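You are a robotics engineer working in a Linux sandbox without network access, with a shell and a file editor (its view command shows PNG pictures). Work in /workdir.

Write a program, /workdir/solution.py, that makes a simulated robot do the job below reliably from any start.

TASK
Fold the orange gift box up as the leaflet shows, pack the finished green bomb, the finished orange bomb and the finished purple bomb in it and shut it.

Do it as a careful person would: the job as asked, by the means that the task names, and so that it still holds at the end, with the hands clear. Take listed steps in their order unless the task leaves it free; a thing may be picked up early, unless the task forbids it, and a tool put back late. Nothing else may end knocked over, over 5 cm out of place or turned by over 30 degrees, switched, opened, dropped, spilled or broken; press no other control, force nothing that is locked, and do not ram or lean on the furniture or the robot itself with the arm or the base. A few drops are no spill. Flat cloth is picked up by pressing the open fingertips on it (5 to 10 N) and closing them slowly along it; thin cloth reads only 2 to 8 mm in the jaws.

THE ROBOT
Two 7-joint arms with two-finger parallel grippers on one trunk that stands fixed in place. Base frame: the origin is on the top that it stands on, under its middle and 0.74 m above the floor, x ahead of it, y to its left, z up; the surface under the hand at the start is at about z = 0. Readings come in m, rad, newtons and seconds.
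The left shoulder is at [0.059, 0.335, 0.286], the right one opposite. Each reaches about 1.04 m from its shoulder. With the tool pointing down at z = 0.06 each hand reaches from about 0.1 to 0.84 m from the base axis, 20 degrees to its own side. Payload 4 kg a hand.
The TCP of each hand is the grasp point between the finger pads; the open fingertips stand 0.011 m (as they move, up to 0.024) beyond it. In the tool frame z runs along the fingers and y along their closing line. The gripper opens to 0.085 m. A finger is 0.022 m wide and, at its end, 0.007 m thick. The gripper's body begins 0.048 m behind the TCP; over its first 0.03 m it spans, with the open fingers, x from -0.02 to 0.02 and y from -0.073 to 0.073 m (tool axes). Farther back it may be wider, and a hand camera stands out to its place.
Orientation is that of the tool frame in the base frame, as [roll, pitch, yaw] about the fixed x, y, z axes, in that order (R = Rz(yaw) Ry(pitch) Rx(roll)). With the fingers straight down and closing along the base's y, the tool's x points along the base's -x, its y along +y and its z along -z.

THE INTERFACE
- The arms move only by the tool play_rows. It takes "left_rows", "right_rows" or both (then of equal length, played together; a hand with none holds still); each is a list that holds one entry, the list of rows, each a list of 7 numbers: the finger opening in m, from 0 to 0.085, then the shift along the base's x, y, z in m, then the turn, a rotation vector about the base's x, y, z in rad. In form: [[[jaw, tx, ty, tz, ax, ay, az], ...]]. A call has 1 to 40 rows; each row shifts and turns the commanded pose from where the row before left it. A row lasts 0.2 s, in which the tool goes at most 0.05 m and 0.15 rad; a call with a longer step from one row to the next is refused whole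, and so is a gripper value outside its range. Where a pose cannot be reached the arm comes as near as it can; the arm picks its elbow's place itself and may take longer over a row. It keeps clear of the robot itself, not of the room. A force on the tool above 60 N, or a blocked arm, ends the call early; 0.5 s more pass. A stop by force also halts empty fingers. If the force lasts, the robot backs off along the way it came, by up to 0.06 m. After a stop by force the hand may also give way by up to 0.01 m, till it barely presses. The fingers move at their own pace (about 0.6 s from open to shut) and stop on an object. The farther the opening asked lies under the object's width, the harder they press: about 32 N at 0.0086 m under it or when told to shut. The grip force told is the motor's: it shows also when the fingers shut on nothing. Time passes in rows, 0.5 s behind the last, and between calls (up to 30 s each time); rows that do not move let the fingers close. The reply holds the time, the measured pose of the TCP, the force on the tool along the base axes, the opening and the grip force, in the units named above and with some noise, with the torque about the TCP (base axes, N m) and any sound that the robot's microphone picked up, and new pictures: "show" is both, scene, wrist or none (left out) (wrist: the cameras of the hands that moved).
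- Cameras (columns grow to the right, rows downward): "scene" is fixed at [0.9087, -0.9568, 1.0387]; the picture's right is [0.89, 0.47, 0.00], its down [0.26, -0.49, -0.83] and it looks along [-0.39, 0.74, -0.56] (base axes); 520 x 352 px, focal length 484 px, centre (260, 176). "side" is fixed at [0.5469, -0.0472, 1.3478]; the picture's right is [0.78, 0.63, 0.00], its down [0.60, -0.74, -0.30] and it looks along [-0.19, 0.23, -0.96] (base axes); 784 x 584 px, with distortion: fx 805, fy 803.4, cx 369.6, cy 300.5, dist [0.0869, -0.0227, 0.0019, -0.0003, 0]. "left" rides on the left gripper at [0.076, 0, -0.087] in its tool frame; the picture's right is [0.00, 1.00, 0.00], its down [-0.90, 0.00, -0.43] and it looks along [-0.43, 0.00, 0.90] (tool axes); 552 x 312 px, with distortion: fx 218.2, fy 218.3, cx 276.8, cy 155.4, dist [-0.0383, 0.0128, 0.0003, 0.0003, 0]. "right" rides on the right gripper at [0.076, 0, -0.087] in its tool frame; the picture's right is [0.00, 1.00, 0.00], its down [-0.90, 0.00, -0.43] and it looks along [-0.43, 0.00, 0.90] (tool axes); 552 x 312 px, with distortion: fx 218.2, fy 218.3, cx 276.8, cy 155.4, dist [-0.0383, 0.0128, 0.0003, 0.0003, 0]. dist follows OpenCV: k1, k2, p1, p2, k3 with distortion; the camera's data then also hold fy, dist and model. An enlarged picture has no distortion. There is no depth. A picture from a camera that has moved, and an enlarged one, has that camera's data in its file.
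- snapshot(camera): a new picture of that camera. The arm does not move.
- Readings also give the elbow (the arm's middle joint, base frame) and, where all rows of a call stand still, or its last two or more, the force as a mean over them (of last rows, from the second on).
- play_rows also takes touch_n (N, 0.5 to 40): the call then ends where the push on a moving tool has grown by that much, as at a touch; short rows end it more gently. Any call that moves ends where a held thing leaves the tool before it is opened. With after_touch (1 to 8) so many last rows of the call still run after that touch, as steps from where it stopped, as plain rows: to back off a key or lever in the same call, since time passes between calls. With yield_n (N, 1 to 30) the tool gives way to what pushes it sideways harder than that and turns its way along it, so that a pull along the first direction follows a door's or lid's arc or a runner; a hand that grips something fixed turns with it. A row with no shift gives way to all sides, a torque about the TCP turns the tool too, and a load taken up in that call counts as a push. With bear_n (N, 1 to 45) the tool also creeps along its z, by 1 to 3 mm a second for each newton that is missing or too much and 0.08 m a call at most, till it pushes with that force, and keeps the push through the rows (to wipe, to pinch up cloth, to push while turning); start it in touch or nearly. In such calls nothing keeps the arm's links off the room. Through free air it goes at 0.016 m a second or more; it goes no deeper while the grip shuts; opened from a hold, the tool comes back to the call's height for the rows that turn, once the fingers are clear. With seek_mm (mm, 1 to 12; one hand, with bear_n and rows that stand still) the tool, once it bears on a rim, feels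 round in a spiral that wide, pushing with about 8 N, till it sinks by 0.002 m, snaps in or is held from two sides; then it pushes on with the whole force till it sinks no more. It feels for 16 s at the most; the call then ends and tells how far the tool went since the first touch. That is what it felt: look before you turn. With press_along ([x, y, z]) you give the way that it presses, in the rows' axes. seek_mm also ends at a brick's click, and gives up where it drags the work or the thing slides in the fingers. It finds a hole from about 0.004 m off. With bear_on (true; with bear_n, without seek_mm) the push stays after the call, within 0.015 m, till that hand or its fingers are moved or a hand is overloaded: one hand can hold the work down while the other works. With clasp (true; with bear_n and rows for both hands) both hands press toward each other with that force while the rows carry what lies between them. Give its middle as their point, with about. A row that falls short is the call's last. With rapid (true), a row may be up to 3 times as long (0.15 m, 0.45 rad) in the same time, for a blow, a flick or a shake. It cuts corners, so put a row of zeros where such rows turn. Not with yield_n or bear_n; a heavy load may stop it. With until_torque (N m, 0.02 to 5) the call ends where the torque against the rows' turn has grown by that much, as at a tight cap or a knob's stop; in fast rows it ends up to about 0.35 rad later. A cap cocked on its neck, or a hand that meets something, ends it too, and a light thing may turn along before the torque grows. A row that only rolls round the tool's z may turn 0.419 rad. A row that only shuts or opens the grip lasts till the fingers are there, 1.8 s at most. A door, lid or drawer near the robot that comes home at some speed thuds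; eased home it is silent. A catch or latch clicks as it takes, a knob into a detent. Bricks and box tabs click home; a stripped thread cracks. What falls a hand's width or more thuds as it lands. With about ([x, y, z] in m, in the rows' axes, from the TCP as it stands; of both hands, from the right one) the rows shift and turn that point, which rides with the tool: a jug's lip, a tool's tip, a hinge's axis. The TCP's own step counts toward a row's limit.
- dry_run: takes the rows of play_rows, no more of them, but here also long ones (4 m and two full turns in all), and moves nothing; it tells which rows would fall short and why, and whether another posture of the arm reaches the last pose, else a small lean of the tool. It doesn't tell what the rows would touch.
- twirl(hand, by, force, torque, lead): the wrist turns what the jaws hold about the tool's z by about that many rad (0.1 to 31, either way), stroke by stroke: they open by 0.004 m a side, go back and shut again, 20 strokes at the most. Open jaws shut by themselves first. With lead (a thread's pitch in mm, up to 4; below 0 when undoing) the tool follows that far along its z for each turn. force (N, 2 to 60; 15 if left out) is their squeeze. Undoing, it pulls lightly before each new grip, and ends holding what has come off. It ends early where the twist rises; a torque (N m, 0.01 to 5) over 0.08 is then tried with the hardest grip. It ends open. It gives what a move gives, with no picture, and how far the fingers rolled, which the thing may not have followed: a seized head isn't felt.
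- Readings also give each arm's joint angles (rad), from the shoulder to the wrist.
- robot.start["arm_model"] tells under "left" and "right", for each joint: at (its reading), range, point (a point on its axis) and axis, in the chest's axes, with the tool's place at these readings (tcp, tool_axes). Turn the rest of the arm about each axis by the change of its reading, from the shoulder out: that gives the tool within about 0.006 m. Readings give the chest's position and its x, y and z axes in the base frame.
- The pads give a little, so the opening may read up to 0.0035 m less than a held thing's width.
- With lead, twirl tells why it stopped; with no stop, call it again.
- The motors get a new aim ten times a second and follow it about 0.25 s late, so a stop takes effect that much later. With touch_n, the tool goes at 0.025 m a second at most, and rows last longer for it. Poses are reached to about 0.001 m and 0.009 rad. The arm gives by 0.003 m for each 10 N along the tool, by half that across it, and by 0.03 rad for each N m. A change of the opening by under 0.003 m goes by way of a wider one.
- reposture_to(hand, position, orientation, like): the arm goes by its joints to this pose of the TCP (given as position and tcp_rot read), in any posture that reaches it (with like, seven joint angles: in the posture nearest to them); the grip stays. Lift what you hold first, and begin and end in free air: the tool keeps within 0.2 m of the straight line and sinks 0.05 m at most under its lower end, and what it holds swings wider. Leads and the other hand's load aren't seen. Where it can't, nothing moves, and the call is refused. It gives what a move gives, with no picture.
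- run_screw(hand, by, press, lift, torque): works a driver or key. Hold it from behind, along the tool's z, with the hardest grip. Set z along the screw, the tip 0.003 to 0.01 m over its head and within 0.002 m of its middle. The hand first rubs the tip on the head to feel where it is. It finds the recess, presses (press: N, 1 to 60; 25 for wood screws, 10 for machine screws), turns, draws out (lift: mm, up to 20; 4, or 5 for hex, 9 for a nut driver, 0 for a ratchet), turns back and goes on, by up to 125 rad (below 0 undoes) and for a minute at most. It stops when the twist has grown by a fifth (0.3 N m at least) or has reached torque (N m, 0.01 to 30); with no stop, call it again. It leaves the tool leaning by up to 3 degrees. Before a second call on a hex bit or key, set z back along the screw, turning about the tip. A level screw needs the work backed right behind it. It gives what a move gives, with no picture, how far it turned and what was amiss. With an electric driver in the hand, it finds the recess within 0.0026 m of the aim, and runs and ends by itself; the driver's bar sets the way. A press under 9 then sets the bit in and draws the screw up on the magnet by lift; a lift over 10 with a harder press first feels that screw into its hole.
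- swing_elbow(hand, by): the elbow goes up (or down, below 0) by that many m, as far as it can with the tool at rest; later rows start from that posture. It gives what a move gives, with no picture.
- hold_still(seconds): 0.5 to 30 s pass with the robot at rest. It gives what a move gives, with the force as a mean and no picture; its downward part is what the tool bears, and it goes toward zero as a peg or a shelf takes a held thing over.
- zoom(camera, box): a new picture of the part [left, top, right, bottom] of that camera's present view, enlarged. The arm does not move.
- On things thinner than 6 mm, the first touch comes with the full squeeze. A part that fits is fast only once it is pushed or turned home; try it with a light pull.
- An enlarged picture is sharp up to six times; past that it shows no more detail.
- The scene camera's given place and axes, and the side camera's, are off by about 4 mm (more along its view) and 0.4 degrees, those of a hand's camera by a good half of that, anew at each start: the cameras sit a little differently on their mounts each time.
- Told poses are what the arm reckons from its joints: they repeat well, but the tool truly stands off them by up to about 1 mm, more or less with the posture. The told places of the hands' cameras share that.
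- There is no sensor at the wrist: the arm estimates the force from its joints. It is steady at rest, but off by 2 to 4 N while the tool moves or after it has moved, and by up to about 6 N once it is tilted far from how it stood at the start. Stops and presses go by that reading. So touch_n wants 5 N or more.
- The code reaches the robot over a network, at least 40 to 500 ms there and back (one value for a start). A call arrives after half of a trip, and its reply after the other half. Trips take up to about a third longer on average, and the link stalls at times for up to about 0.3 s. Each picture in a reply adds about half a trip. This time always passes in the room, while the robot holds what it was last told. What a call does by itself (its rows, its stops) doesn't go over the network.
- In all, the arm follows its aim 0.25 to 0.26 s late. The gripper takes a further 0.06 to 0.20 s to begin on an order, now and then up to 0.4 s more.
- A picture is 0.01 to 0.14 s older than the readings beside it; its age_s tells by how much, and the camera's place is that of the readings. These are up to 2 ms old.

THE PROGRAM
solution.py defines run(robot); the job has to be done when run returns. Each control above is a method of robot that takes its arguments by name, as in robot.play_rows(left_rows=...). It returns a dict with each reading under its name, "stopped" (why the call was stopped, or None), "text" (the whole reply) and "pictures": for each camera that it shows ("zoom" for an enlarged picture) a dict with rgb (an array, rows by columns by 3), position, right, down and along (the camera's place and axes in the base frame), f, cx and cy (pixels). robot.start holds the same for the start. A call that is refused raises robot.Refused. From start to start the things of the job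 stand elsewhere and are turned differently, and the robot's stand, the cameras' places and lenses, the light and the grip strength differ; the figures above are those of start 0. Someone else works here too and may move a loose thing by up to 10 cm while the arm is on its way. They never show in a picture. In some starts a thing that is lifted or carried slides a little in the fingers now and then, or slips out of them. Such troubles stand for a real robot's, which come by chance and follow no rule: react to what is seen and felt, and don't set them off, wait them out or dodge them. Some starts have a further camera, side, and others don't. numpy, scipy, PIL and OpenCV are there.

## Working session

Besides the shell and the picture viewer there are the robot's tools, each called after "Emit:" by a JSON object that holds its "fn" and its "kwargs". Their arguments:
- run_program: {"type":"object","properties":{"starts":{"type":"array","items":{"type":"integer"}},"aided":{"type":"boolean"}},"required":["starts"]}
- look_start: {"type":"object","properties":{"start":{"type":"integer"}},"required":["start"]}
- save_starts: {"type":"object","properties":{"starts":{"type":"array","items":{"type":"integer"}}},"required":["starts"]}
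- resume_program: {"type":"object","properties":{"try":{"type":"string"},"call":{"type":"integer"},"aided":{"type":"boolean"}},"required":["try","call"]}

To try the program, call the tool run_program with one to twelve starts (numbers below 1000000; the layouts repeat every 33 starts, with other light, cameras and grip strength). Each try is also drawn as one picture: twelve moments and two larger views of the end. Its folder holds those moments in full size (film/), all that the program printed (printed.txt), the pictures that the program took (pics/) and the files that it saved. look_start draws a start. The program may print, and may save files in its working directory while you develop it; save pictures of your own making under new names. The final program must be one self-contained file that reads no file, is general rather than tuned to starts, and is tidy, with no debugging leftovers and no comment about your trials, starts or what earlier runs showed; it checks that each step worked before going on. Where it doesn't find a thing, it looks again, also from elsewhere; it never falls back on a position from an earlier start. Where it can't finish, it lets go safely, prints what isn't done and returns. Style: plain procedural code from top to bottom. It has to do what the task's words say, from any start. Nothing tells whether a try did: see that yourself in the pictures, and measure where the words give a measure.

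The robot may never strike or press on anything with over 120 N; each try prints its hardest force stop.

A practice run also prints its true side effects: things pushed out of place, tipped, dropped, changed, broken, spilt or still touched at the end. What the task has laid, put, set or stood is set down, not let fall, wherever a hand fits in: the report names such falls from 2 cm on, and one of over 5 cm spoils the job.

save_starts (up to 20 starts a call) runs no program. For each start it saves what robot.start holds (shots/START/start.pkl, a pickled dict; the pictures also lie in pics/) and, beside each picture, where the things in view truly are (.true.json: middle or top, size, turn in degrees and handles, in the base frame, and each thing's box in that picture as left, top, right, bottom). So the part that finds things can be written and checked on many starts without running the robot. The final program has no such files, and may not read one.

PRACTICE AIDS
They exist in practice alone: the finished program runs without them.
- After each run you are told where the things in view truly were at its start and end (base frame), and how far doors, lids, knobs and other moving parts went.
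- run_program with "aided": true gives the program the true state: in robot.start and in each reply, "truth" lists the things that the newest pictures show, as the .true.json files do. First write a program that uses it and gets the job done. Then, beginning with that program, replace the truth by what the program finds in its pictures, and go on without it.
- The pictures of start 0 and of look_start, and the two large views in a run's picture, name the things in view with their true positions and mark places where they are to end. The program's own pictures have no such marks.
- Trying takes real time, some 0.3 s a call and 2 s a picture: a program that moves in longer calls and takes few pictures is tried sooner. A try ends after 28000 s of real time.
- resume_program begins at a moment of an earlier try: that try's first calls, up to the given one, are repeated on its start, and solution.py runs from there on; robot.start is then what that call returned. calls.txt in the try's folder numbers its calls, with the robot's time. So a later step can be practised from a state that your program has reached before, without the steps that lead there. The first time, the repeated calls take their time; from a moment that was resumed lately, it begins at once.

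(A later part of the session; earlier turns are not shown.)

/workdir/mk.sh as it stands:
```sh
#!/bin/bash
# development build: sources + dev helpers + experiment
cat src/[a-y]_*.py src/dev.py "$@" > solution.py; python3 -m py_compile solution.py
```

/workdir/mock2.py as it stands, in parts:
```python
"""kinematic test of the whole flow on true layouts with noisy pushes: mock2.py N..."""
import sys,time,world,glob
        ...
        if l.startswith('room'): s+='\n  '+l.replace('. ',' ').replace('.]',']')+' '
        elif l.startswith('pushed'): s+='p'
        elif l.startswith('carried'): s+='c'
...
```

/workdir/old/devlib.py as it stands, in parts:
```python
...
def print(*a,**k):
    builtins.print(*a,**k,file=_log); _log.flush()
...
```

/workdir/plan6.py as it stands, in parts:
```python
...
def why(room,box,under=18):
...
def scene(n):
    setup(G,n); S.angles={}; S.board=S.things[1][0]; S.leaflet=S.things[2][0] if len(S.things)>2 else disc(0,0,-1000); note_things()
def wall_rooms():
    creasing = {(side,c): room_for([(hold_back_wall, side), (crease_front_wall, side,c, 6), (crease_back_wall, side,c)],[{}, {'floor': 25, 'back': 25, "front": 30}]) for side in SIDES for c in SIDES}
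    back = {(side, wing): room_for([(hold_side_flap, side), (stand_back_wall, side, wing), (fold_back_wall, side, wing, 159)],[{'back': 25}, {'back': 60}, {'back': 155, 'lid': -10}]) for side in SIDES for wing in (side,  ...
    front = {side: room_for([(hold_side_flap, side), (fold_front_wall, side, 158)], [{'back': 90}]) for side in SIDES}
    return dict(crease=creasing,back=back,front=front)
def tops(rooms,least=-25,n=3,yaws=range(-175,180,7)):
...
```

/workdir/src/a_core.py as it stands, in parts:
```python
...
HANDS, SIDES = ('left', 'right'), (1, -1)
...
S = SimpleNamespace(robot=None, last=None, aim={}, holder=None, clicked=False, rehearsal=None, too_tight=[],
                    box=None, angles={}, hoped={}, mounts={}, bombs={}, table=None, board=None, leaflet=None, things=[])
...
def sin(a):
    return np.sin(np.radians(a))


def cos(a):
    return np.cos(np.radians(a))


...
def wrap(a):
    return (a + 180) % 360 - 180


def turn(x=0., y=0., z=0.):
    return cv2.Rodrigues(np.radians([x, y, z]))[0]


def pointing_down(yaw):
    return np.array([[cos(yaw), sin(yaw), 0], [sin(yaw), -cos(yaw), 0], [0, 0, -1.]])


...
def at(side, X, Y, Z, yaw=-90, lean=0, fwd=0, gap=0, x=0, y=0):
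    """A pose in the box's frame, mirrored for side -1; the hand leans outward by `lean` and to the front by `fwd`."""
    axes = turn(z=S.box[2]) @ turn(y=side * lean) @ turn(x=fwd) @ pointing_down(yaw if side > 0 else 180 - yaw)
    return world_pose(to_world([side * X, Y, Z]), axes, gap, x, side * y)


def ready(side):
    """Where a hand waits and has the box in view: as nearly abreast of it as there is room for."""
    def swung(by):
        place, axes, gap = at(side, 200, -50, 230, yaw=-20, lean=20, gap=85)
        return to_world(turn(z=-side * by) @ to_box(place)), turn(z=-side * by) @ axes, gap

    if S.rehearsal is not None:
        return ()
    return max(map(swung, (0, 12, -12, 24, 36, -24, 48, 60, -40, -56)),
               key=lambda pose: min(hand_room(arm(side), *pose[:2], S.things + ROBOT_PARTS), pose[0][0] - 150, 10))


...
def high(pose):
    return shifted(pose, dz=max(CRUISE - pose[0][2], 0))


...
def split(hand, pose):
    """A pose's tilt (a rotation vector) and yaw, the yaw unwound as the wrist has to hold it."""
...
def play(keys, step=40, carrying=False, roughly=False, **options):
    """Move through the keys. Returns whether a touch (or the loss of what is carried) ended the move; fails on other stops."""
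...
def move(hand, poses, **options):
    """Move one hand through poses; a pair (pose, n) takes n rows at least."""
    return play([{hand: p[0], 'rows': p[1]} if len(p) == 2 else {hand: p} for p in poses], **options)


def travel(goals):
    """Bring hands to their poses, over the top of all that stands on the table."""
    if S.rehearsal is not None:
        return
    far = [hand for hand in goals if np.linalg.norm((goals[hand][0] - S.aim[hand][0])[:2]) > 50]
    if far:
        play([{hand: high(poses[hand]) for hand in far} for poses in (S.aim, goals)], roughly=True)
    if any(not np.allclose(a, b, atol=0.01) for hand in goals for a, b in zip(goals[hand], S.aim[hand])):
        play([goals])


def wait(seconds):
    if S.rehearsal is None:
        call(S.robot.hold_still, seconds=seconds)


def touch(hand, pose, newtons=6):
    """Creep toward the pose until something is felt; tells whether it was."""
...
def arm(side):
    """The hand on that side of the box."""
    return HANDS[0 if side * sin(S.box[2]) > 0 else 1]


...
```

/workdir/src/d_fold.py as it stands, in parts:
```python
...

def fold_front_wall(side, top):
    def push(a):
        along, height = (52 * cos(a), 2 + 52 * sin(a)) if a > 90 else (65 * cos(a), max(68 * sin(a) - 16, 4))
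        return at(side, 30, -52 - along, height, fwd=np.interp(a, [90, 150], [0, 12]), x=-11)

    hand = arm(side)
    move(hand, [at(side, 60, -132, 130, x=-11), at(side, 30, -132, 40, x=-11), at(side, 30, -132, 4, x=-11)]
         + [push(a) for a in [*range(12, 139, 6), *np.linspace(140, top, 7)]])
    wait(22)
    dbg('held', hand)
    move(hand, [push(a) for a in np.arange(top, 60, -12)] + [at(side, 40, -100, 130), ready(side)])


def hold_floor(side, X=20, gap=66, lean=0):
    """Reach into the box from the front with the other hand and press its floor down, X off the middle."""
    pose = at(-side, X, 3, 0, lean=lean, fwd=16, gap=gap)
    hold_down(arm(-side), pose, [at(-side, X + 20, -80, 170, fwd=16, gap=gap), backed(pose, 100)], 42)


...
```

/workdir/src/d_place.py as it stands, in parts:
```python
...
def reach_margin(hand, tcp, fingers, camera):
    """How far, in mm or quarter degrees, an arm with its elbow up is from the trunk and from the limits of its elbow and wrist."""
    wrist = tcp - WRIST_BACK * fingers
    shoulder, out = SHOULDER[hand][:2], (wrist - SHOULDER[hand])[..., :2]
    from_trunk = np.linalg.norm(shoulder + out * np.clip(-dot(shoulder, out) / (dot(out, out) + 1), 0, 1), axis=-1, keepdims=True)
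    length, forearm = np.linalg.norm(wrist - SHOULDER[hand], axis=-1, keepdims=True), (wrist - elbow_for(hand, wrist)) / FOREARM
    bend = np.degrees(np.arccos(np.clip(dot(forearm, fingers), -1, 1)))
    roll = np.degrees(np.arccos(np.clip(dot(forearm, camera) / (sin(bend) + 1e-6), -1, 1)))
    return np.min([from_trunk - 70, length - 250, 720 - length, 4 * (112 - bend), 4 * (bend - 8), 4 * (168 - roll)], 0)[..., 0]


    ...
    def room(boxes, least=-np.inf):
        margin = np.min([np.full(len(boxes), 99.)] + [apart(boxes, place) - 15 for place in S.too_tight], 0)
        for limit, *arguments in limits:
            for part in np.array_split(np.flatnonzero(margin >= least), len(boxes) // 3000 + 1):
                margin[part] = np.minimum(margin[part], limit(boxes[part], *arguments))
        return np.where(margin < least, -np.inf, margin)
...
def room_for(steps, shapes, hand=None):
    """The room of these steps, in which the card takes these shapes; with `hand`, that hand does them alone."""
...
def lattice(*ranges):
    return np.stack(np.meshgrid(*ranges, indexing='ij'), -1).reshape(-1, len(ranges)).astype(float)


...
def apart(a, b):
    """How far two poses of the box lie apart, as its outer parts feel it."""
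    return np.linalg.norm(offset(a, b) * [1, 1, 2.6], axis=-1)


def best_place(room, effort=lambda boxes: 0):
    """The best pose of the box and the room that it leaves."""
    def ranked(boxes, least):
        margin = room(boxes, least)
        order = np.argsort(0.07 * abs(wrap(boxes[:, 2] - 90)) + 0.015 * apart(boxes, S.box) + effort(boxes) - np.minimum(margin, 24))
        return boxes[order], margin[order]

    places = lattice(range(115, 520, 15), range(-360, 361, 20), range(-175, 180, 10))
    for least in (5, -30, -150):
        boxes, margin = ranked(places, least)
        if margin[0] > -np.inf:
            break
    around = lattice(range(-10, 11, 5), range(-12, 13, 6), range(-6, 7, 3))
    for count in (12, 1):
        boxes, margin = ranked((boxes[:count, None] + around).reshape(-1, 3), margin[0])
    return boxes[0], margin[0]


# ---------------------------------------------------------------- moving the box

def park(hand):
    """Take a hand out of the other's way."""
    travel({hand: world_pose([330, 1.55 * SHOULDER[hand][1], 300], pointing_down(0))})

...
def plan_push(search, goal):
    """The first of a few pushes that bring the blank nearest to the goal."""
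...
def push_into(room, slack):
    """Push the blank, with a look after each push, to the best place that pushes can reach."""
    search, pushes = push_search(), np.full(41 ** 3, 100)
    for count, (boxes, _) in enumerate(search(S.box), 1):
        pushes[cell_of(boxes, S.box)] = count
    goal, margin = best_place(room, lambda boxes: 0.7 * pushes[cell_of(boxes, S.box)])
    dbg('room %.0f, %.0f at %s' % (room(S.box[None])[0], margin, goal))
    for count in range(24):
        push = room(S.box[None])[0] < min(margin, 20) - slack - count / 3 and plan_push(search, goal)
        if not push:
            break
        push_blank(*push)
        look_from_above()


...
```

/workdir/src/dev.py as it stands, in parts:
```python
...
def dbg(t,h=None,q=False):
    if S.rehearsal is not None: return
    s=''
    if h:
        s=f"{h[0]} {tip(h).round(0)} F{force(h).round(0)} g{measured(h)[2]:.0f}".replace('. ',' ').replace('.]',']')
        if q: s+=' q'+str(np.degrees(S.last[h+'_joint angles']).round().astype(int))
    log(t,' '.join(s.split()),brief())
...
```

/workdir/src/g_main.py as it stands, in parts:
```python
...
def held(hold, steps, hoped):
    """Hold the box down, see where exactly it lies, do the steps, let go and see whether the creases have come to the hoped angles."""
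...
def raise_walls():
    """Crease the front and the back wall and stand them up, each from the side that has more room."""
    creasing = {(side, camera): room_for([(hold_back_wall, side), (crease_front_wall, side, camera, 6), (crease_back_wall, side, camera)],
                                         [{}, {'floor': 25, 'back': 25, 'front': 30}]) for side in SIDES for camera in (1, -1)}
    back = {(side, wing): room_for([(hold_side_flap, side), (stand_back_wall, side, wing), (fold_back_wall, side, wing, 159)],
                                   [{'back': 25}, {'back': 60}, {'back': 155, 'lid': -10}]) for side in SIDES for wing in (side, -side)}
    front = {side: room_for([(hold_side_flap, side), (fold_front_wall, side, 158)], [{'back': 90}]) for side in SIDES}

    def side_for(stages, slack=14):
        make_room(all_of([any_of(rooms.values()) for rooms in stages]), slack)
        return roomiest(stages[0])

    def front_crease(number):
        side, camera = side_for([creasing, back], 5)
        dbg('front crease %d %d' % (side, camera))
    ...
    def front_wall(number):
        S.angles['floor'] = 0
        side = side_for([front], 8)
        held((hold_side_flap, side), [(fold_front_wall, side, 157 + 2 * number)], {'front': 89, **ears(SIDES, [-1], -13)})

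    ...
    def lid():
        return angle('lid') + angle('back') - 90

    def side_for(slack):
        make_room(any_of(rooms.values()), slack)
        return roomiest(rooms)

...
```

```bash
cd /workdir && python3 - <<'E'
p='src/d_place.py'; s=open(p).read()
s=s.replace("""    return np.min([from_trunk - 70, length - 250,""","""    ahead = np.maximum(wrist[..., :1] + 20, out[..., 1:] * np.sign(shoulder[1]))
    return np.min([from_trunk - 70, ahead, length - 250,""")
old=s[s.index("def best_place"):s.index("# ---------------------------------------------------------------- moving the box")]
new='''def best_place(room, effort=lambda boxes: 0):
    """The best pose of the box and the room that it leaves: the best few of a coarse grid are each improved on ever finer ones."""
    def ranked(boxes, least):
        margin = room(boxes, least)
        order = np.argsort(0.07 * abs(wrap(boxes[:, 2] - 90)) + 0.015 * apart(boxes, S.box) + effort(boxes) - np.minimum(margin, 24))
        return boxes[order], margin[order]

    places = lattice(range(115, 520, 15), range(-360, 361, 20), range(-175, 180, 10))
    for least in (-12, -40, -150):
        boxes, margin = ranked(places, least)
        if margin[0] > -np.inf:
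            break
    seeds, boxes = [], boxes[margin > -np.inf]
    while len(boxes) and len(seeds) < 16:
        seeds.append(boxes[0])
        boxes = boxes[apart(boxes, boxes[0]) > 25 + 8 * len(seeds)]
    around = lattice(range(-10, 11, 5), range(-12, 13, 6), range(-6, 7, 3))
    boxes, margin = ranked((np.array(seeds)[:, None] + around).reshape(-1, 3), least)
    boxes, margin = ranked(boxes[0] + around / 2, least)
    return boxes[0], margin[0]


'''
s=s.replace(old,new)
open(p,'w').write(s)
p='src/a_core.py'; s=open(p).read()
old=s[s.index("def travel"):s.index("def wait")]
new='''def travel(goals):
    """Bring hands to their poses, over the top of all that stands on the table and in a bow round the trunk."""
    def midway(hand):
        a, b = high(S.aim[hand]), high(goals[hand])
        (tilt_a, yaw_a), (tilt_b, yaw_b), (x, y, z) = split(hand, a), split(hand, b), (a[0] + b[0]) / 2
        return np.array([max(x, 300 - 0.3 * abs(y)), y, z]), turn(*(tilt_a + tilt_b) / 2) @ pointing_down((yaw_a + yaw_b) / 2), b[2]

    if S.rehearsal is not None:
        return
    far = [hand for hand in goals if np.linalg.norm((goals[hand][0] - S.aim[hand][0])[:2]) > 50]
    if far:
        play([{hand: high(S.aim[hand]) for hand in far}, {hand: midway(hand) for hand in far}, {hand: high(goals[hand]) for hand in far}], roughly=True)
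    if any(not np.allclose(a, b, atol=0.01) for hand in goals for a, b in zip(goals[hand], S.aim[hand])):
        play([goals])


'''
s=s.replace(old,new)
open(p,'w').write(s)
s=open('mock2.py').read()
s=s.replace("elif l.startswith('pushed'): s+='p'","elif l.startswith('pushed'): s+='p'+(l[9:].split(']')[0].replace('. ',' ')+']' if __import__('os').environ.get('V') else '')")
open('mock2.py','w').write(s)
E
./mk.sh watch.py; (V=1 python3 mock2.py 14 22 > m2a.txt 2>&1) & (V=1 python3 mock2.py 28 10 > m2b.txt 2>&1) ; wait; cat m2a.txt m2b.txt
```

```text
==== layout 14 The box is folded, packed and shut.
  room -43, 22 at [ 250 -134 -98] p [172.4 -70.2 58.5]p [ 213.4 -136.3 22.6]p [165.5 -32.1 8.9]p [131.2 -86.4 -16.7]p [123.8 -96.1 -21.8]p [ 160.2 -119.7 -46.7]p [ 141.2 -101.2 -27.2]p [ 188.8 -124 -61.6]p [ 192.5 -129.6 -63.8]p [ 213.6 -153.5 -83.7]p [ 219.6 -157.9 -79.7]p [ 253.4 -133.7 -97.1] creas-fron creas-back (back wall 1 -1) stand-wall
  room -50, 26 at [237.5 -3 -35 ] p [ 218.2 -145.8 -80.3]p [ 278 -121.9 -104.7]p [ 213.8 -129 -75.3]p [267.5 -99.5 -96.5]p [ 219 -119.4 -69.8]p [260.7 -90.6 -96.1]p [ 228 -106 -75.5]p [265.2 -84.9 -96.1]p [218.6 -96.3 -82.2]p [247.2 -83.9 -95.2]p [219.8 -97.6 -81.9]p [247.5 -79.7 -92.6]p [219 -85.1 -77.8]p [258.9 -64.9 -95.6]p [216.7 -76.6 -77.2]p [233.1 -69.3 -73.4]p [268.7 -46.3 -90.1]p [229.2 -56.4 -73.5]p [255.6 -40.1 -89.2]p [212.8 -52.2 -74 ]p [243.4 -35.6 -88.1]p [245.5 -34.2 -88.6]p [215.2 -38.8 -77.2]p [245.1 -23.6 -88.4] stand-wall
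  room -117, 25 at [230 177 78] cc turni-ears
  room -205, 25 at [267.5 58 115 ] c turni-ears creas-side rolli-side
  room -130, 25 at [ 240 -140 85] c creas-side rolli-side
  room -31, 25 at [ 242.5 -120 99 ] c turni-wing
  room -170, 25 at [ 260 -120 75] c turni-wing creas-the
  room -77, 25 at [347.5 -6 117.5] c (grip green left 0 -2) packi-gree (grip orange left 0 -2) packi-oran (grip purple left 0 28) packi-purp bendi-lid shutt-the
  cpu 48 clock 1772 
  ! reach travel<push_blank (0, 'l', array([ 211., -296.,  300.])) 
  ! reach hold_down<hold_side_flap (-39, 'r', array([ 261., -208.,   10.])) 
  ! hit fold_front_wall<held (-32, 'l', array([101.,  10., 124.])) 
  ! reach let_go<held (-39, 'r', array([ 261., -205.,    9.]))
==== layout 22 The box is folded, packed and shut.
  room -54, 6 at [ 330 -194 88] p [ 269.7 -180.3 109.6]p [ 329.2 -198.5 90.3] creas-fron
  room -3, 6 at [ 330 -194 88]  creas-back
  room -3, -7 at [ 330 -200 91]  (back wall 1 1) stand-wall
  room -1, 39 at [ 295 -229 89] p [ 307.1 -301.1 85.8]p [ 303.4 -197.8 90.1] stand-wall turni-ears
  room -82, 25 at [ 307.5 -351 89 ] c turni-ears creas-side rolli-side
  room -63, 24 at [ 285 -300 101] c creas-side rolli-side turni-wing
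  room -31, 27 at [ 285 -322 89.5] c turni-wing
  room -18, 27 at [ 310 -206 89.5] c creas-the
  room -27, 25 at [ 285 -225 68] c (grip green right 20 -62) packi-gree (grip orange right 10 -52) packi-oran (grip purple right 10 -22) packi-purp bendi-lid shutt-the
  cpu 36 clock 1010
==== layout 28 The box is folded, packed and shut.
  room -61, 25 at [ 267.5 -120 -103.5] p [ 148.1 -160 75.3]p [ 126.7 -151.1 79.3]p [142.9 -35.9 108.2]p [121.7 -19.5 113.6]p [155.8 14 136.3]p [188.8 92 165.1]p [173.6 -35.1 173.4]p [129.4 49 209.6]p [170.4 -18.8 204.4]p [153.5 12.9 218 ]p [249 -69.2 200.3]p [246.4 -86.6 206.3]p [297 -74 213.5]p [ 314.1 -132.8 233.9]p [ 307.8 -137.7 229.1]p [ 249.9 -121.5 258.3] creas-fron creas-back (back wall 1 -1) stand-wall
  room -32, 27 at [ 310 -123 -133.5] p [ 315.2 -114.4 235.9] stand-wall
  room -52, 26 at [282.5 -78 105 ] c turni-ears
  room -154, 22 at [ 250 -177 59.5] cc turni-ears
  room 1, 25 at [ 232.5 -148 85 ] c creas-side rolli-side
  room -77, 25 at [335 -35 93.5] c creas-side rolli-side turni-wing
  room -31, 26 at [350 -18 88] c turni-wing creas-the
  room -68, 25 at [360 6 110.5] c (grip green left 10 0) packi-gree (grip orange left 0 0) packi-oran (grip purple left 0 20) packi-purp bendi-lid shutt-the
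  cpu 57 clock 1302 
  ! reach travel<push_blank (-27, 'l', array([ 176., -334.,  300.]))
==== layout 10 The box is folded, packed and shut.
  room -83, 7 at [ 335 -194 88] p [ 160.9 -151.5 121.4]p [ 204.7 -215.4 103 ]p [ 217.1 -278.8 99.7]p [ 290.5 -334.2 65.3]p [ 306 -232.2 86.5]p [ 324.8 -262.7 78.7]p [ 331.1 -198.7 87.7] creas-fron
  room 6, 7 at [ 335 -197 88]  creas-back
  room 6, -2 at [ 332.5 -206 88 ]  (back wall 1 1) stand-wall
  room 7, 27 at [ 312.5 -212 91 ] p [ 323 -240.1 89.7] stand-wall
  room 5, 24 at [ 310 -232 91] c turni-ears
  room -70, 24 at [ 317.5 -346 89.5] c turni-ears creas-side rolli-side
  room -63, 25 at [ 310 -246 92] c creas-side rolli-side turni-wing
  room -16, 25 at [ 317.5 -262 88 ] c turni-wing creas-the
  room -39, 25 at [ 290 -260 69.5] c (grip green right 10 -60) packi-gree (grip orange right 10 -40) packi-oran (grip purple right 10 -20) packi-purp bendi-lid shutt-the
  cpu 38 clock 1063
```

```bash
cd /workdir && python3 - <<'E'
p='src/d_fold.py'; s=open(p).read()
old=s[s.index("def fold_front_wall"):s.index("def hold_floor")]
new='''def fold_front_wall(side, camera, top):
    """Fold the front wall far over; with its camera to the back, the hand leans more to keep it off the lid."""
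    def pose(X, Y, Z, fwd=0):
        return at(side, X, Y, Z, -90 * camera, fwd=fwd, x=-11 * camera)

    def push(a):
        along, height = (52 * cos(a), 2 + 52 * sin(a)) if a > 90 else (65 * cos(a), max(68 * sin(a) - 16, 4))
        return pose(30, -52 - along, height, np.interp(a, [40, 90, 150], [0, 0, 12] if camera > 0 else [0, 12, 27]))

    hand = arm(side)
    move(hand, [pose(60, -132, 130), pose(30, -132, 40), pose(30, -132, 4)] + [push(a) for a in [*range(12, 139, 6), *np.linspace(140, top, 7)]])
    wait(22)
    dbg('held', hand)
    move(hand, [push(a) for a in np.arange(top, 60, -12)] + [pose(40, -110, 130), ready(side)])


'''
s=s.replace(old,new)
open(p,'w').write(s)
p='src/g_main.py'; s=open(p).read()
s=s.replace("""    front = {side: room_for([(hold_side_flap, side), (fold_front_wall, side, 158)], [{'back': 90}]) for side in SIDES}""",
"""    front = {(side, camera): room_for([(hold_side_flap, side), (fold_front_wall, side, camera, 158)], [{'back': 90}])
             for camera in (1, -1) for side in SIDES}""")
s=s.replace("""        side = side_for([front], 8)
        held((hold_side_flap, side), [(fold_front_wall, side, 157 + 2 * number)],""","""        side, camera = side_for([front], 8)
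        dbg('front wall %d %d' % (side, camera))
        held((hold_side_flap, side), [(fold_front_wall, side, camera, 157 + 2 * number)],""")
s=s.replace("[{}, {'floor': 25, 'back': 25, 'front': 30}]) for side in SIDES for camera in (1, -1)}","[{}, {'floor': 25, 'back': 25, 'front': 30}]) for camera in (1, -1) for side in SIDES}")
s=s.replace("""for side in SIDES for wing in (side, -side)}""","""for side, wing in ((1, 1), (-1, -1), (1, -1), (-1, 1))}""")
open(p,'w').write(s)
s=open('plan6.py').read()
s=s.replace("front = {side: room_for([(hold_side_flap, side), (fold_front_wall, side, 158)], [{'back': 90}]) for side in SIDES}","front = {(side,c): room_for([(hold_side_flap, side), (fold_front_wall, side,c, 158)], [{'back': 90}]) for side in SIDES for c in SIDES}")
open('plan6.py','w').write(s)
E
cat > plan8.py <<'E'
from plan6 import *
import sys
for n in map(int,sys.argv[1:]):
    scene(n); R=wall_rooms(); print('layout',n,S.box.round())
    tops(R,n=3,least=-15)
E
(python3 plan8.py 14 25 30 > m2a.txt 2>&1) & python3 plan8.py 28 29 18 > m2b.txt 2>&1; wait; cat m2a.txt m2b.txt
```

```text
layout 14 [ 204. -101.   58.]
   [ 245.  -84. -107.] m1 crease(-1, -1) card4@(-249 34 1)>B arm1@(-10 100 35) r L251 | back(1, -1) card4@(-249 34 1)>B arm4@(-114 12 153) r L503 ball17@(-111 217 23)>B ball6@(-302 0 83)>b | front(1, -1) card4@(-249 34 1)>B arm1@(30 -127 28) r L265 ball6@(-302 0 83)>b
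   [317. -67. 152.] m-1 crease(1, 1) table6 card15@(-116 -117 1)>B | back(-1, -1) table6 card15@(-116 -117 1)>B arm-0@(188 -0 28) l L250 ball9@(297 25 197)>T arm-1@(-54 26 58) r L339 | front(-1, 1) table6 card15@(-116 -117 1)>B arm-0@(188 -0 28) l L250 ball9@(297 25 197)>T ball13@(-30 -143 12)>B
   [278. -92.  14.] m-14 crease(1, 1) card-14@(157 181 1)>B arms12@(40 -139 34) | back(-1, -1) table-14 card-9@(249 34 1)>B arm-14@(-119 229 214) r L479 ball0@(-168 154 433)>T | front(-1, 1) table-14 card-9@(249 34 1)>B arm-10@(-30 -143 28) r L247
layout 25 [168. -54.  68.]
   [ 236.  -81. -105.] m-1 crease(-1, -1) card-1@(-151 89 1)>B arm0@(-10 100 35) r L250 ball9@(-40 -139 55)>f | back(1, -1) card3@(-249 34 1)>B arm4@(-114 12 153) r L500 | front(1, -1) card3@(-249 34 1)>B arm-1@(30 -127 28) r L262 ball10@(-12 -143 82)>f
   [ 323. -125.   38.] m-13 crease(-1, 1) table12 card-13@(140 109 1)>B | back(-1, -1) table-11 card-2@(151 86 17)>B ball16@(211 42 77)>b arm-11@(-114 12 153) r L239 ball-13@(-118 233 60)>f | front(-1, 1) table-11 card-1@(215 47 1)>B ball16@(211 42 77)>b
   [314. -75. 149.] m-9 crease(1, 1) table-9 card-1@(13 -119 1)>B ball-5@(-2 -140 88)>b | back(-1, -1) table-9 card-1@(13 -119 1)>B arm-7@(188 -0 28) l L243 ball13@(211 42 77)>f arm-7@(-54 26 58) r L326 | front(-1, 1) table-9 card-1@(13 -119 1)>B arm-7@(188 -0 28) l L243 ball13@(211 42 77)>f ball-9@(-30 -143 12)>B
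layout 30 [141.  80. -81.]
   [ 491. -363.  -67.] m6 crease(1, 1) card6@(-140 -109 1)>B arm6@(18 100 121) l L714 | back(1, -1) card6@(-140 -109 1)>B ball7@(-152 229 257)>L | front(1, 1) card6@(-140 -109 1)>B
   [254. 378. -56.] m-7 crease(1, -1) card-1@(157 181 1)>L arm8@(40 -17 155) r L712 ball2@(-2 -140 88)>A arms14@(40 -34 148) | back(-1, -1) card-7@(-60 -144 124)>A ball-5@(319 -0 308)>L | front(1, -1) ball-7@(-12 -143 82)>A
   [293. 182.  94.] m-7 crease(1, -1) ball8@(40 -141 124)>L arm18@(14 100 78) r L396 | back(-1, -1) card-5@(143 184 63)>A arm2@(-114 233 40) r L334 ball-7@(-124 259 92)>T | front(-1, -1) ball-5@(-60 -143 260)>L
layout 28 [ 175. -195.   59.]
   [368. -78.  42.] m8 crease(1, 1) card9@(157 181 1)>B arm10@(18 100 121) r L292 | back(-1, -1) table9 arm9@(-114 217 38) r L309 ball8@(-124 275 93)>f | front(-1, 1) table9
   [275. -58. -98.] m8 crease(-1, 1) card9@(-249 34 1)>B ball10@(-40 -221 130)>T | back(1, 1) card9@(-249 34 1)>B ball9@(-302 0 83)>b | front(1, 1) card9@(-249 34 1)>B arm8@(30 -143 28) r L276 ball9@(-302 0 83)>b
   [ 335.  -51. -140.] m1 crease(1, 1) table1 card1@(-193 -48 1)>B | back(1, 1) card1@(-193 -48 1)>B arm1@(114 217 38) r L292 | front(1, 1) card1@(-193 -48 1)>B
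layout 29 [ 231. -112.   67.]
   [ 239.  -63. -103.] m7 crease(-1, -1) card9@(-249 34 1)>B arm15@(-10 100 35) r L265 ball9@(-40 -139 55)>f | back(1, -1) card9@(-249 34 1)>B arm7@(-114 12 153) r L515 arm15@(-188 0 28) l L265 ball8@(-302 0 83)>b | front(1, -1) card9@(-249 34 1)>B arm7@(30 -127 28) r L276 ball7@(-12 -143 82)>f arm15@(-188 0 28) l L265 ball8@(-302 0 83)>b
   [356. -95.  40.] m-1 crease(1, 1) table18 card-1@(157 181 1)>B arm0@(10 100 35) r L250 | back(-1, -1) table-1 card8@(151 86 17)>B arm8@(-114 217 38) r L300 ball-1@(-124 275 93)>T | front(-1, 1) table-1
   [317. -67. 152.] m-1 crease(1, 1) table6 | back(-1, -1) table6 arm-0@(188 -0 28) l L250 ball9@(297 25 197)>T arm-1@(-54 26 58) r L339 | front(-1, 1) table6 arm-0@(188 -0 28) l L250 ball9@(297 25 197)>T
layout 18 [138.  99. -89.]
   [299. 311. -70.] m30 crease(1, 1)  | back(-1, -1)  | front(1, -1) 
   [434. 369.  87.] m30 crease(1, 1)  | back(-1, -1)  | front(1, 1) 
   [353. 216.  98.] m18 crease(1, 1)  | back(-1, -1)  | front(1, 1) 
```

```bash
cd /workdir && cat > plan9.py <<'E'
from plan6 import *
import sys
for n in (14,25,29):
    scene(n); R=wall_rooms(); print('layout',n,S.box.round())
    for b in ((251,-134,-98),(265,-125,-100)):
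      for k,r in R['front'].items(): print(b,k,why(r,np.array(b,float)))
    tops({'front':R['front']},n=4,least=0)
E
python3 plan9.py
```

```text
layout 14 [ 204. -101.   58.]
(251, -134, -98) (1, 1) arm-52@(30 -143 28) r L198
(251, -134, -98) (1, -1) arm-52@(30 -143 28) r L198
(251, -134, -98) (-1, 1) table-39 arm-59@(188 -0 28) r L191 ball6@(-60 -223 252)>T
(251, -134, -98) (-1, -1) table-39 arm-59@(188 -0 28) r L191
(265, -125, -100) (1, 1) arm-35@(30 -143 28) r L215
(265, -125, -100) (1, -1) arm-35@(30 -143 28) r L215
(265, -125, -100) (-1, 1) table-36 arm-63@(188 -0 28) r L187 ball10@(-60 -223 252)>T
(265, -125, -100) (-1, -1) table-36 arm-63@(188 -0 28) r L187
   [212.   3. 117.] m48 front(1, 1) 
   [290.  73. -49.] m43 front(-1, -1) 
   [113. 135.  42.] m38 front(-1, 1) 
   [ 236. -128.   77.] m38 front(-1, 1) 
layout 25 [168. -54.  68.]
(251, -134, -98) (1, 1) table18 arm-52@(30 -143 28) r L198
(251, -134, -98) (1, -1) table18 arm-52@(30 -143 28) r L198
(251, -134, -98) (-1, 1) table-45 arm-59@(188 -0 28) r L191 ball6@(-60 -223 252)>T
(251, -134, -98) (-1, -1) table-45 arm-59@(188 -0 28) r L191
(265, -125, -100) (1, 1) table18 card3@(-249 34 1)>B arm-35@(30 -143 28) r L215 ball17@(-211 42 77)>b
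(265, -125, -100) (1, -1) table18 card3@(-249 34 1)>B arm-35@(30 -143 28) r L215 ball17@(-211 42 77)>b
(265, -125, -100) (-1, 1) table-42 card3@(-249 34 1)>B arm-63@(188 -0 28) r L187 ball10@(-60 -223 252)>T
(265, -125, -100) (-1, -1) table-42 card3@(-249 34 1)>B arm-63@(188 -0 28) r L187
   [188.  -8. 120.] m41 front(1, 1) 
   [ 113. -112.  143.] m32 front(1, 1) 
   [ 224. -149.   79.] m29 front(-1, 1) 
   [230.  -2. -25.] m29 front(-1, 1) 
layout 29 [ 231. -112.   67.]
(251, -134, -98) (1, 1) arm-52@(30 -143 28) r L198
(251, -134, -98) (1, -1) arm-52@(30 -143 28) r L198
(251, -134, -98) (-1, 1) table-39 arm-59@(188 -0 28) r L191 ball6@(-60 -223 252)>T
(251, -134, -98) (-1, -1) table-39 arm-59@(188 -0 28) r L191
(265, -125, -100) (1, 1) arm-35@(30 -143 28) r L215
(265, -125, -100) (1, -1) arm-35@(30 -143 28) r L215
(265, -125, -100) (-1, 1) table-36 arm-63@(188 -0 28) r L187 ball10@(-60 -223 252)>T
(265, -125, -100) (-1, -1) table-36 arm-63@(188 -0 28) r L187
   [248.  34. -23.] m46 front(-1, 1) 
   [212.   3. 117.] m49 front(1, 1) 
   [ 236. -128.   77.] m38 front(-1, 1) 
   [ 233.  -66. -165.] m38 front(1, 1) 
```

```bash
cd /workdir && python3 - <<'E'
p='src/d_fold.py'; s=open(p).read()
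old=s[s.index("def fold_front_wall"):s.index("def hold_floor")]
new='''def fold_front_wall(side, camera, top):
    """Fold the front wall far over. Where the wall faces the trunk, the hand works on its far half, with the camera to the back."""
    def pose(Y, Z, fwd=0):
        return at(side, 30 if camera > 0 else -55, Y, Z, -90 * camera, fwd=fwd, x=-11 * camera)

    def push(a):
        along, height = (52 * cos(a), 2 + 52 * sin(a)) if a > 90 else (65 * cos(a), max(68 * sin(a) - 16, 4))
        return pose(-52 - along, height, np.interp(a, [40, 90, 150], [0, 0, 12] if camera > 0 else [0, 12, 27]))

    hand = arm(side)
    move(hand, [pose(-132, 130), pose(-132, 40), pose(-132, 4)] + [push(a) for a in [*range(12, 139, 6), *np.linspace(140, top, 7)]])
    wait(22)
    dbg('held', hand)
    move(hand, [push(a) for a in np.arange(top, 60, -12)] + [pose(-100 if camera > 0 else -120, 130), ready(side)])


'''
s=s.replace(old,new)
open(p,'w').write(s)
E
./mk.sh watch.py; (V=1 python3 mock2.py 14 29 > m2a.txt 2>&1) & (V=1 python3 mock2.py 25 > m2b.txt 2>&1; python3 mock.py 057_start46 >> m2b.txt 2>&1) ; wait; cat m2a.txt m2b.txt
```

```text
==== layout 14 The box is folded, packed and shut.
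  room -43, 22 at [ 250 -134 -98] p [172.4 -70.2 58.5]p [ 213.4 -136.3 22.6]p [165.5 -32.1 8.9]p [131.2 -86.4 -16.7]p [123.8 -96.1 -21.8]p [ 160.2 -119.7 -46.7]p [ 141.2 -101.2 -27.2]p [ 188.8 -124 -61.6]p [ 192.5 -129.6 -63.8]p [ 213.6 -153.5 -83.7]p [ 219.6 -157.9 -79.7]p [ 253.4 -133.7 -97.1] creas-fron creas-back (back wall 1 -1) stand-wall
  room 7, 23 at [ 255 -122 -102] p [ 271.6 -132 -105 ]p [ 220.5 -136.2 -82.7]p [ 256.2 -121.4 -102.5] stand-wall
  room -86, 25 at [ 247.5 -114 103.5] cc turni-ears
  room -199, 25 at [230 177 78] c turni-ears
  room -29, 24 at [270 306 69.5] c creas-side rolli-side
  room -23, 24 at [237.5 212 92 ] c creas-side rolli-side turni-wing
  room -69, 24 at [252.5 337 92 ] c turni-wing
  room -38, 25 at [237.5 163 90.5] c creas-the
  room -66, 25 at [325 32 125] c (grip green left 0 -5) packi-gree (grip orange left 0 -5) packi-oran (grip purple left 0 35) packi-purp bendi-lid shutt-the
  cpu 40 clock 1301 
  ! reach travel<push_blank (0, 'l', array([ 211., -296.,  300.]))
==== layout 29 The box is folded, packed and shut.
  room -42, 25 at [ 260 -123 -101] p [150.4 -96.4 66.1]p [151.7 -90.7 67.4]p [ 199.8 -151.8 31.5]p [166.6 -69 71 ]p [ 203.4 -124.8 33.8]p [138.6 -23.6 12.1]p [137 -8.8 14.2]p [121.6 -91.4 -20.8]p [162.5 -97.5 -48.6]p [ 172.6 -112.4 -51.3]p [ 201.5 -144.3 -78.2]p [ 211.4 -165 -83.3]p [ 263.7 -134.6 -104.9]p [ 222.3 -151.2 -82.7]p [ 259.9 -129 -100.4] creas-fron creas-back (back wall 1 1) stand-wall
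  room 6, 24 at [ 265 -112 -98] p [ 222.6 -142 -76.6]p [ 264.9 -112.7 -99.1] stand-wall
  room -76, 25 at [ 247.5 -114 103.5] cc turni-ears
  room -199, 25 at [220 -28 -20.5] cc turni-ears creas-side rolli-side
  room -202, 24 at [325 -20 95] c creas-side rolli-side turni-wing
  room -48, 26 at [332.5 -37 85 ] c turni-wing creas-the
  room -69, 24 at [345 -8 118] c (grip green left 10 -12) packi-gree (grip orange left 0 -12) packi-oran (grip purple left 0 28) packi-purp bendi-lid shutt-the
  cpu 45 clock 1343 
  ! reach stand_back_wall<held (-11, 'r', array([ 238., -246.,  141.])) 
  ! reach travel<make_room (-48, 'l', array([124., 158., 240.])) 
  ! hit travel<make_room (-4, 'l', array([124., 158., 240.])) 
  ! reach let_go<held (-48, 'l', array([124., 158., 240.])) 
  ! hit let_go<held (-8, 'l', array([131.,  17., 213.])) 
  ! hit hold_down<hold_floor (-8, 'l', array([131.,  17., 213.])) 
  ! reach travel<carry (-44, 'l', array([124., 158., 270.])) 
  ! hit travel<carry (-4, 'l', array([124., 158., 300.]))
==== layout 25 The box is folded, packed and shut.
  room -44, 20 at [ 247.5 -134 -98 ] p [66.8 17.8 56.9]p [118.5 -53.7 22.9]p [86.9 70.1 29 ]p [ 80.9 -23.9 -6 ]p [ 43 -92.5 -35 ]p [ 89.2 -34.1 1.5]p [ 50.3 -115.1 -33.6]p [ 96.5 -131.7 -68.3]p [ 75 -91.1 -60 ]p [ 107.4 -138.1 -95.4]p [ 123.3 -149.7 -95.3]p [ 124 -153.8 -95.3]p [ 163.5 -142.4 -112.9]p [ 137.2 -146.8 -98.1]p [ 181.5 -137.4 -120.3]p [ 144.8 -130.4 -101.3]p [ 183.7 -124.2 -112.2]p [ 145.3 -124.8 -95.4]p [ 194.2 -114.9 -111.2]p [ 189.6 -145.9 -101.8]p [ 171.7 -146.3 -95.1]p [ 202.1 -138.7 -107.2]p [ 173.7 -146.1 -93.9]p [ 204.4 -134.5 -104.6] creas-fron
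  room -31, -6 at [ 222.5 -145 -98 ]  creas-back
  room 5, 24 at [ 225 -148 -100.5]  (back wall 1 -1) stand-wall
  room -14, 17 at [ 230 -134 -105] p [ 223.5 -136.4 -107.6] stand-wall
  room -72, 25 at [ 217.5 -132 107.5] cc turni-ears
  room -272, 24 at [215 232 82] c turni-ears
  room -43, 24 at [230 200 92] c creas-side rolli-side
  room -58, 24 at [247.5 360 68 ] cc creas-side rolli-side turni-wing
  room -18, 25 at [237.5 212 105 ] cc turni-wing creas-the
  room -65, 24 at [315 -34 130.5] cc (grip green left 0 60) packi-gree (grip orange left 0 60) packi-oran (grip purple left 0 40) packi-purp bendi-lid shutt-the
  cpu 84 clock 1526 
  ! reach hold_down<hold_back_wall (-31, 'r', array([ 304., -141.,   33.])) 
  ! hit lift_edge<crease_front_wall (-20, 'l', array([ 76., -67., 124.])) 
  ! reach lift_edge<crease_front_wall (-4, 'l', array([ 76., -67., 124.])) 
  ! reach crease_front_wall<held (-4, 'l', array([ 76., -67.,  57.])) 
  ! hit crease_front_wall<held (-20, 'l', array([ 76., -67.,  57.])) 
  ! reach let_go<held (-27, 'r', array([ 307., -128.,   17.])) 
  ! hit crease_back_wall<held (-22, 'l', array([ 72., -67., 124.])) 
  ! reach crease_back_wall<held (-7, 'l', array([ 72., -67., 124.])) 
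  ! reach stand_back_wall<held (-2, 'r', array([213., -18., 141.])) 
  ! reach fold_front_wall<held (-1, 'r', array([ 156., -218.,  203.])) 
  ! reach travel<carry (-34, 'r', array([284., 313., 300.]))
The box is folded, packed and shut.
cpu 23.114590406417847 clock 908.5000000000005 pictures 119
```

```bash
cd /workdir && python3 - <<'E'
p='src/d_place.py'; s=open(p).read()
s=s.replace("""    for count in range(24):
        push = room(S.box[None])[0] < min(margin, 20) - slack - count / 3 and plan_push(search, goal)""","""    for count in range(40):
        push = room(S.box[None])[0] < min(margin, 20) - slack - count / 4 and plan_push(search, goal)""")
open(p,'w').write(s)
p='src/a_core.py'; s=open(p).read()
s=s.replace("(0, 12, -12, 24, 36, -24, 48, 60, -40, -56)","(0, 12, -12, 24, 36, -24, 48, 60, -40, 72, -56, 84)")
open(p,'w').write(s)
E
./mk.sh watch.py; python3 mock.py 057_start46; (nohup sh -c 'for i in $(seq 1 60); do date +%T; top -bn1 | sed -n 7,12p; sleep 60; done' > top.log 2>&1 &)
```

```text
The box is folded, packed and shut.
cpu 24.959227085113525 clock 908.5000000000005 pictures 119
```

Emit:
{"fn": "run_program", "kwargs": {"starts": [100,101,103,106,109,114,118,122,130,113,127,117], "aided": true}}

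```text
start 100: the program ran to its end; ended at 1482 s after 585 calls; force stops 0; side effects: none; picture: runs/061_start100/film.png
truly, at the start (base frame, m): orange gift box middle [0.263, -0.156, 0.001], turned 58.0 degrees; finished green bomb middle [0.276, 0.148, 0.038], turned 32.0 degrees; orange gift box inside top [0.259, -0.154, 0.003], turned 58.0 degrees; finished orange bomb middle [0.242, 0.231, 0.038], turned 10.0 degrees; finished purple bomb middle [0.208, 0.314, 0.038], turned 27.0 degrees; orange gift box right outer wall middle [0.337, -0.035, 0.001], turned to -0.0 degrees (shut 90.0, open 0.0); orange gift box right front ear middle [0.401, -0.092, 0.001], turned to -0.0 degrees (shut 90.0, open 0.0); orange gift box right wall top middle [0.356, -0.004, 0.001], turned to -0.0 degrees (shut 90.0, open 0.0); orange gift box right inner wall middle [0.375, 0.027, 0.001], turned to -0.0 degrees (shut 90.0, open 0.0); orange gift box right back ear middle [0.258, -0.004, 0.001], turned to 0.0 degrees (shut 90.0, open 0.0); orange gift box front wall middle [0.335, -0.201, 0.001], turned to 0.0 degrees (shut 90.0, open 0.0); gift board middle [0.242, 0.231, 0.006], turned 22.0 degrees; orange gift box back wall middle [0.19, -0.111, 0.001], turned to -0.0 degrees (shut 90.0, open 0.0); orange gift box right lid wing middle [0.183, 0.037, 0.001], turned to 0.0 degrees (shut 90.0, open 0.0); orange gift box lid middle [0.118, -0.067, 0.001], turned to -0.0 degrees (shut 90.0, open 0.0); orange gift box left front ear middle [0.268, -0.308, 0.001], turned to -0.0 degrees (shut 90.0, open 0.0)
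truly, at the end (base frame, m): orange gift box middle [0.385, -0.24, 0.001], turned 69.0 degrees; finished green bomb middle [0.263, 0.005, 0.028], turned 37.0 degrees; orange gift box inside top [0.381, -0.239, 0.003], turned 69.0 degrees; finished orange bomb middle [0.242, 0.231, 0.038], turned 10.0 degrees; finished purple bomb middle [0.208, 0.314, 0.038], turned 27.0 degrees; orange gift box tuck flap middle [0.305, -0.209, 0.187], turned to 52.0 degrees (shut 90.0, open 0.0); orange gift box left lid wing middle [0.299, -0.307, 0.125], turned to 98.5 degrees (shut 90.0, open 0.0); orange gift box lid middle [0.312, -0.212, 0.114], turned to -22.1 degrees (shut 90.0, open 0.0); orange gift box left wall top middle [0.347, -0.338, 0.07], turned to 92.3 degrees (shut 90.0, open 0.0); orange gift box right lid wing middle [0.367, -0.134, 0.125], turned to 100.8 degrees (shut 90.0, open 0.0); orange gift box left inner wall middle [0.348, -0.334, 0.036], turned to 87.1 degrees (shut 90.0, open 0.0); orange gift box left outer wall middle [0.346, -0.34, 0.036], turned to 89.6 degrees (shut 90.0, open 0.0); orange gift box left front ear middle [0.373, -0.348, 0.034], turned to 89.5 degrees (shut 90.0, open 0.0); orange gift box left back ear middle [0.318, -0.326, 0.035], turned to 89.4 degrees (shut 90.0, open 0.0); orange gift box front wall middle [0.432, -0.259, 0.035], turned to 90.5 degrees (shut 90.0, open 0.0); orange gift box back wall middle [0.335, -0.221, 0.036], turned to 86.0 degrees (shut 90.0, open 0.0)
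truly, parts that move: orange gift box right outer wall turns from 90 (shut) to 0 (open) degrees: -0 at the start, -0.1 to 90.3 on the way, 89.6 at the end; orange gift box right front ear turns from 90 (shut) to 0 (open) degrees: -0 at the start, -31.5 to 160.1 on the way, 89.5 at the end; orange gift box right wall top turns from 90 (shut) to 0 (open) degrees: -0 at the start, -1.9 to 100.1 on the way, 88.6 at the end; orange gift box right inner wall turns from 90 (shut) to 0 (open) degrees: -0 at the start, -0 to 108 on the way, 90.8 at the end; orange gift box right back ear turns from 90 (shut) to 0 (open) degrees: 0 at the start, -40.2 to 157.6 on the way, 89.4 at the end; orange gift box front wall turns from 90 (shut) to 0 (open) degrees: 0 at the start, -0.1 to 151.2 on the way, 90.5 at the end; orange gift box back wall turns from 90 (shut) to 0 (open) degrees: -0 at the start, -0 to 152.8 on the way, 86 at the end; orange gift box right lid wing turns from 90 (shut) to 0 (open) degrees: 0 at the start, -0.1 to 172 on the way, 100.8 at the end
Trouble in creasing the tuck: a pose is out of reach
Trouble in packing the green bomb: the green bomb was not picked up
Trouble in packing the green bomb: the green bomb was not picked up
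Trouble in packing the green bomb: the green bomb was not picked up
Trouble in packing the green bomb: the green bomb was not picked up
Trouble in packing the green bomb: the green bomb was not picked up
Trouble in packing the green bomb: the green bomb was not picked up
Trouble in packing the green bomb: the green bomb was not picked up
Not done: packing the green bomb and all that follows it.

start 101: the program ran to its end; ended at 1263 s after 451 calls; force stops 0; side effects: none; picture: runs/061_start101/film.png
truly, at the start (base frame, m): orange gift box middle [0.229, -0.287, 0.001], turned 95.0 degrees; finished green bomb middle [0.176, 0.159, 0.038], turned -68.0 degrees; orange gift box inside top [0.225, -0.287, 0.003], turned 95.0 degrees; finished orange bomb middle [0.264, 0.177, 0.038], turned -90.0 degrees; finished purple bomb middle [0.352, 0.196, 0.038], turned -73.0 degrees; gift board middle [0.264, 0.177, 0.006], turned -78.0 degrees; orange gift box left front ear middle [0.323, -0.406, 0.001], turned to -0.0 degrees (shut 90.0, open 0.0); orange gift box right inner wall middle [0.212, -0.073, 0.001], turned to -0.0 degrees (shut 90.0, open 0.0); orange gift box front wall middle [0.314, -0.28, 0.001], turned to 0.0 degrees (shut 90.0, open 0.0); orange gift box right front ear middle [0.302, -0.154, 0.001], turned to -0.0 degrees (shut 90.0, open 0.0); orange gift box right wall top middle [0.214, -0.109, 0.001], turned to -0.0 degrees (shut 90.0, open 0.0); orange gift box left outer wall middle [0.24, -0.428, 0.001], turned to -0.0 degrees (shut 90.0, open 0.0); orange gift box left wall top middle [0.243, -0.465, 0.001], turned to -0.0 degrees (shut 90.0, open 0.0); orange gift box right outer wall middle [0.217, -0.146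, 0.001], turned to -0.0 degrees (shut 90.0, open 0.0); orange gift box left inner wall middle [0.246, -0.501, 0.001], turned to -0.0 degrees (shut 90.0, open 0.0)
truly, at the end (base frame, m): orange gift box middle [0.335, -0.222, 0.001], turned 73.0 degrees; finished green bomb middle [0.361, -0.166, 0.029], turned -78.0 degrees; finished orange bomb middle [0.31, -0.286, 0.029], turned -103.0 degrees; finished purple bomb middle [0.335, -0.226, 0.029], turned -74.0 degrees; orange gift box right wall top middle [0.366, -0.122, 0.07], turned to 86.9 degrees (shut 90.0, open 0.0); orange gift box left wall top middle [0.304, -0.321, 0.07], turned to 92.3 degrees (shut 90.0, open 0.0); orange gift box right front ear middle [0.394, -0.131, 0.034], turned to 89.5 degrees (shut 90.0, open 0.0); orange gift box right lid wing middle [0.363, -0.128, 0.042], turned to 89.6 degrees (shut 90.0, open 0.0); orange gift box right outer wall middle [0.367, -0.119, 0.036], turned to 89.6 degrees (shut 90.0, open 0.0); orange gift box right inner wall middle [0.365, -0.125, 0.037], turned to 92.5 degrees (shut 90.0, open 0.0); orange gift box left front ear middle [0.332, -0.33, 0.034], turned to 89.5 degrees (shut 90.0, open 0.0); orange gift box left lid wing middle [0.305, -0.314, 0.042], turned to 89.2 degrees (shut 90.0, open 0.0); orange gift box left outer wall middle [0.303, -0.324, 0.036], turned to 89.6 degrees (shut 90.0, open 0.0); orange gift box left inner wall middle [0.305, -0.318, 0.036], turned to 87.1 degrees (shut 90.0, open 0.0); orange gift box right back ear middle [0.339, -0.114, 0.033], turned to 89.5 degrees (shut 90.0, open 0.0); orange gift box left back ear middle [0.278, -0.313, 0.033], turned to 89.5 degrees (shut 90.0, open 0.0)
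truly, parts that move: orange gift box left front ear turns from 90 (shut) to 0 (open) degrees: -0 at the start, -35.5 to 159.9 on the way, 89.5 at the end; orange gift box right inner wall turns from 90 (shut) to 0 (open) degrees: -0 at the start, -0 to 108.8 on the way, 92.5 at the end; orange gift box front wall turns from 90 (shut) to 0 (open) degrees: 0 at the start, 0 to 152.1 on the way, 89.3 at the end; orange gift box right front ear turns from 90 (shut) to 0 (open) degrees: -0 at the start, -35.5 to 160.2 on the way, 89.5 at the end; orange gift box right wall top turns from 90 (shut) to 0 (open) degrees: -0 at the start, -0.3 to 100.8 on the way, 86.9 at the end; orange gift box left outer wall turns from 90 (shut) to 0 (open) degrees: -0 at the start, -0 to 90.4 on the way, 89.6 at the end; orange gift box left wall top turns from 90 (shut) to 0 (open) degrees: -0 at the start, -1.9 to 100.8 on the way, 92.3 at the end; orange gift box right outer wall turns from 90 (shut) to 0 (open) degrees: -0 at the start, -0 to 90.4 on the way, 89.6 at the end
The box is folded, packed and shut.

start 103: the program ran to its end; ended at 1211 s after 416 calls; force stops 0; side effects: none; picture: runs/061_start103/film.png
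truly, at the start (base frame, m): orange gift box middle [0.291, -0.233, 0.001], turned 76.0 degrees; finished green bomb middle [0.239, 0.179, 0.038], turned -45.0 degrees; orange gift box inside top [0.287, -0.232, 0.003], turned 76.0 degrees; finished orange bomb middle [0.313, 0.231, 0.038], turned -67.0 degrees; finished purple bomb middle [0.386, 0.282, 0.038], turned -50.0 degrees; orange gift box front wall middle [0.373, -0.254, 0.001], turned to 0.0 degrees (shut 90.0, open 0.0); orange gift box right front ear middle [0.403, -0.13, 0.001], turned to -0.0 degrees (shut 90.0, open 0.0); orange gift box left front ear middle [0.341, -0.376, 0.001], turned to -0.0 degrees (shut 90.0, open 0.0); orange gift box right outer wall middle [0.325, -0.096, 0.001], turned to -0.0 degrees (shut 90.0, open 0.0); gift board middle [0.313, 0.231, 0.006], turned -55.0 degrees; orange gift box right wall top middle [0.334, -0.06, 0.001], turned to -0.0 degrees (shut 90.0, open 0.0); orange gift box right inner wall middle [0.343, -0.025, 0.001], turned to -0.0 degrees (shut 90.0, open 0.0); orange gift box left outer wall middle [0.256, -0.37, 0.001], turned to -0.0 degrees (shut 90.0, open 0.0); orange gift box back wall middle [0.208, -0.212, 0.001], turned to -0.0 degrees (shut 90.0, open 0.0); orange gift box right back ear middle [0.24, -0.09, 0.001], turned to 0.0 degrees (shut 90.0, open 0.0); orange gift box left wall top middle [0.247, -0.406, 0.001], turned to -0.0 degrees (shut 90.0, open 0.0)
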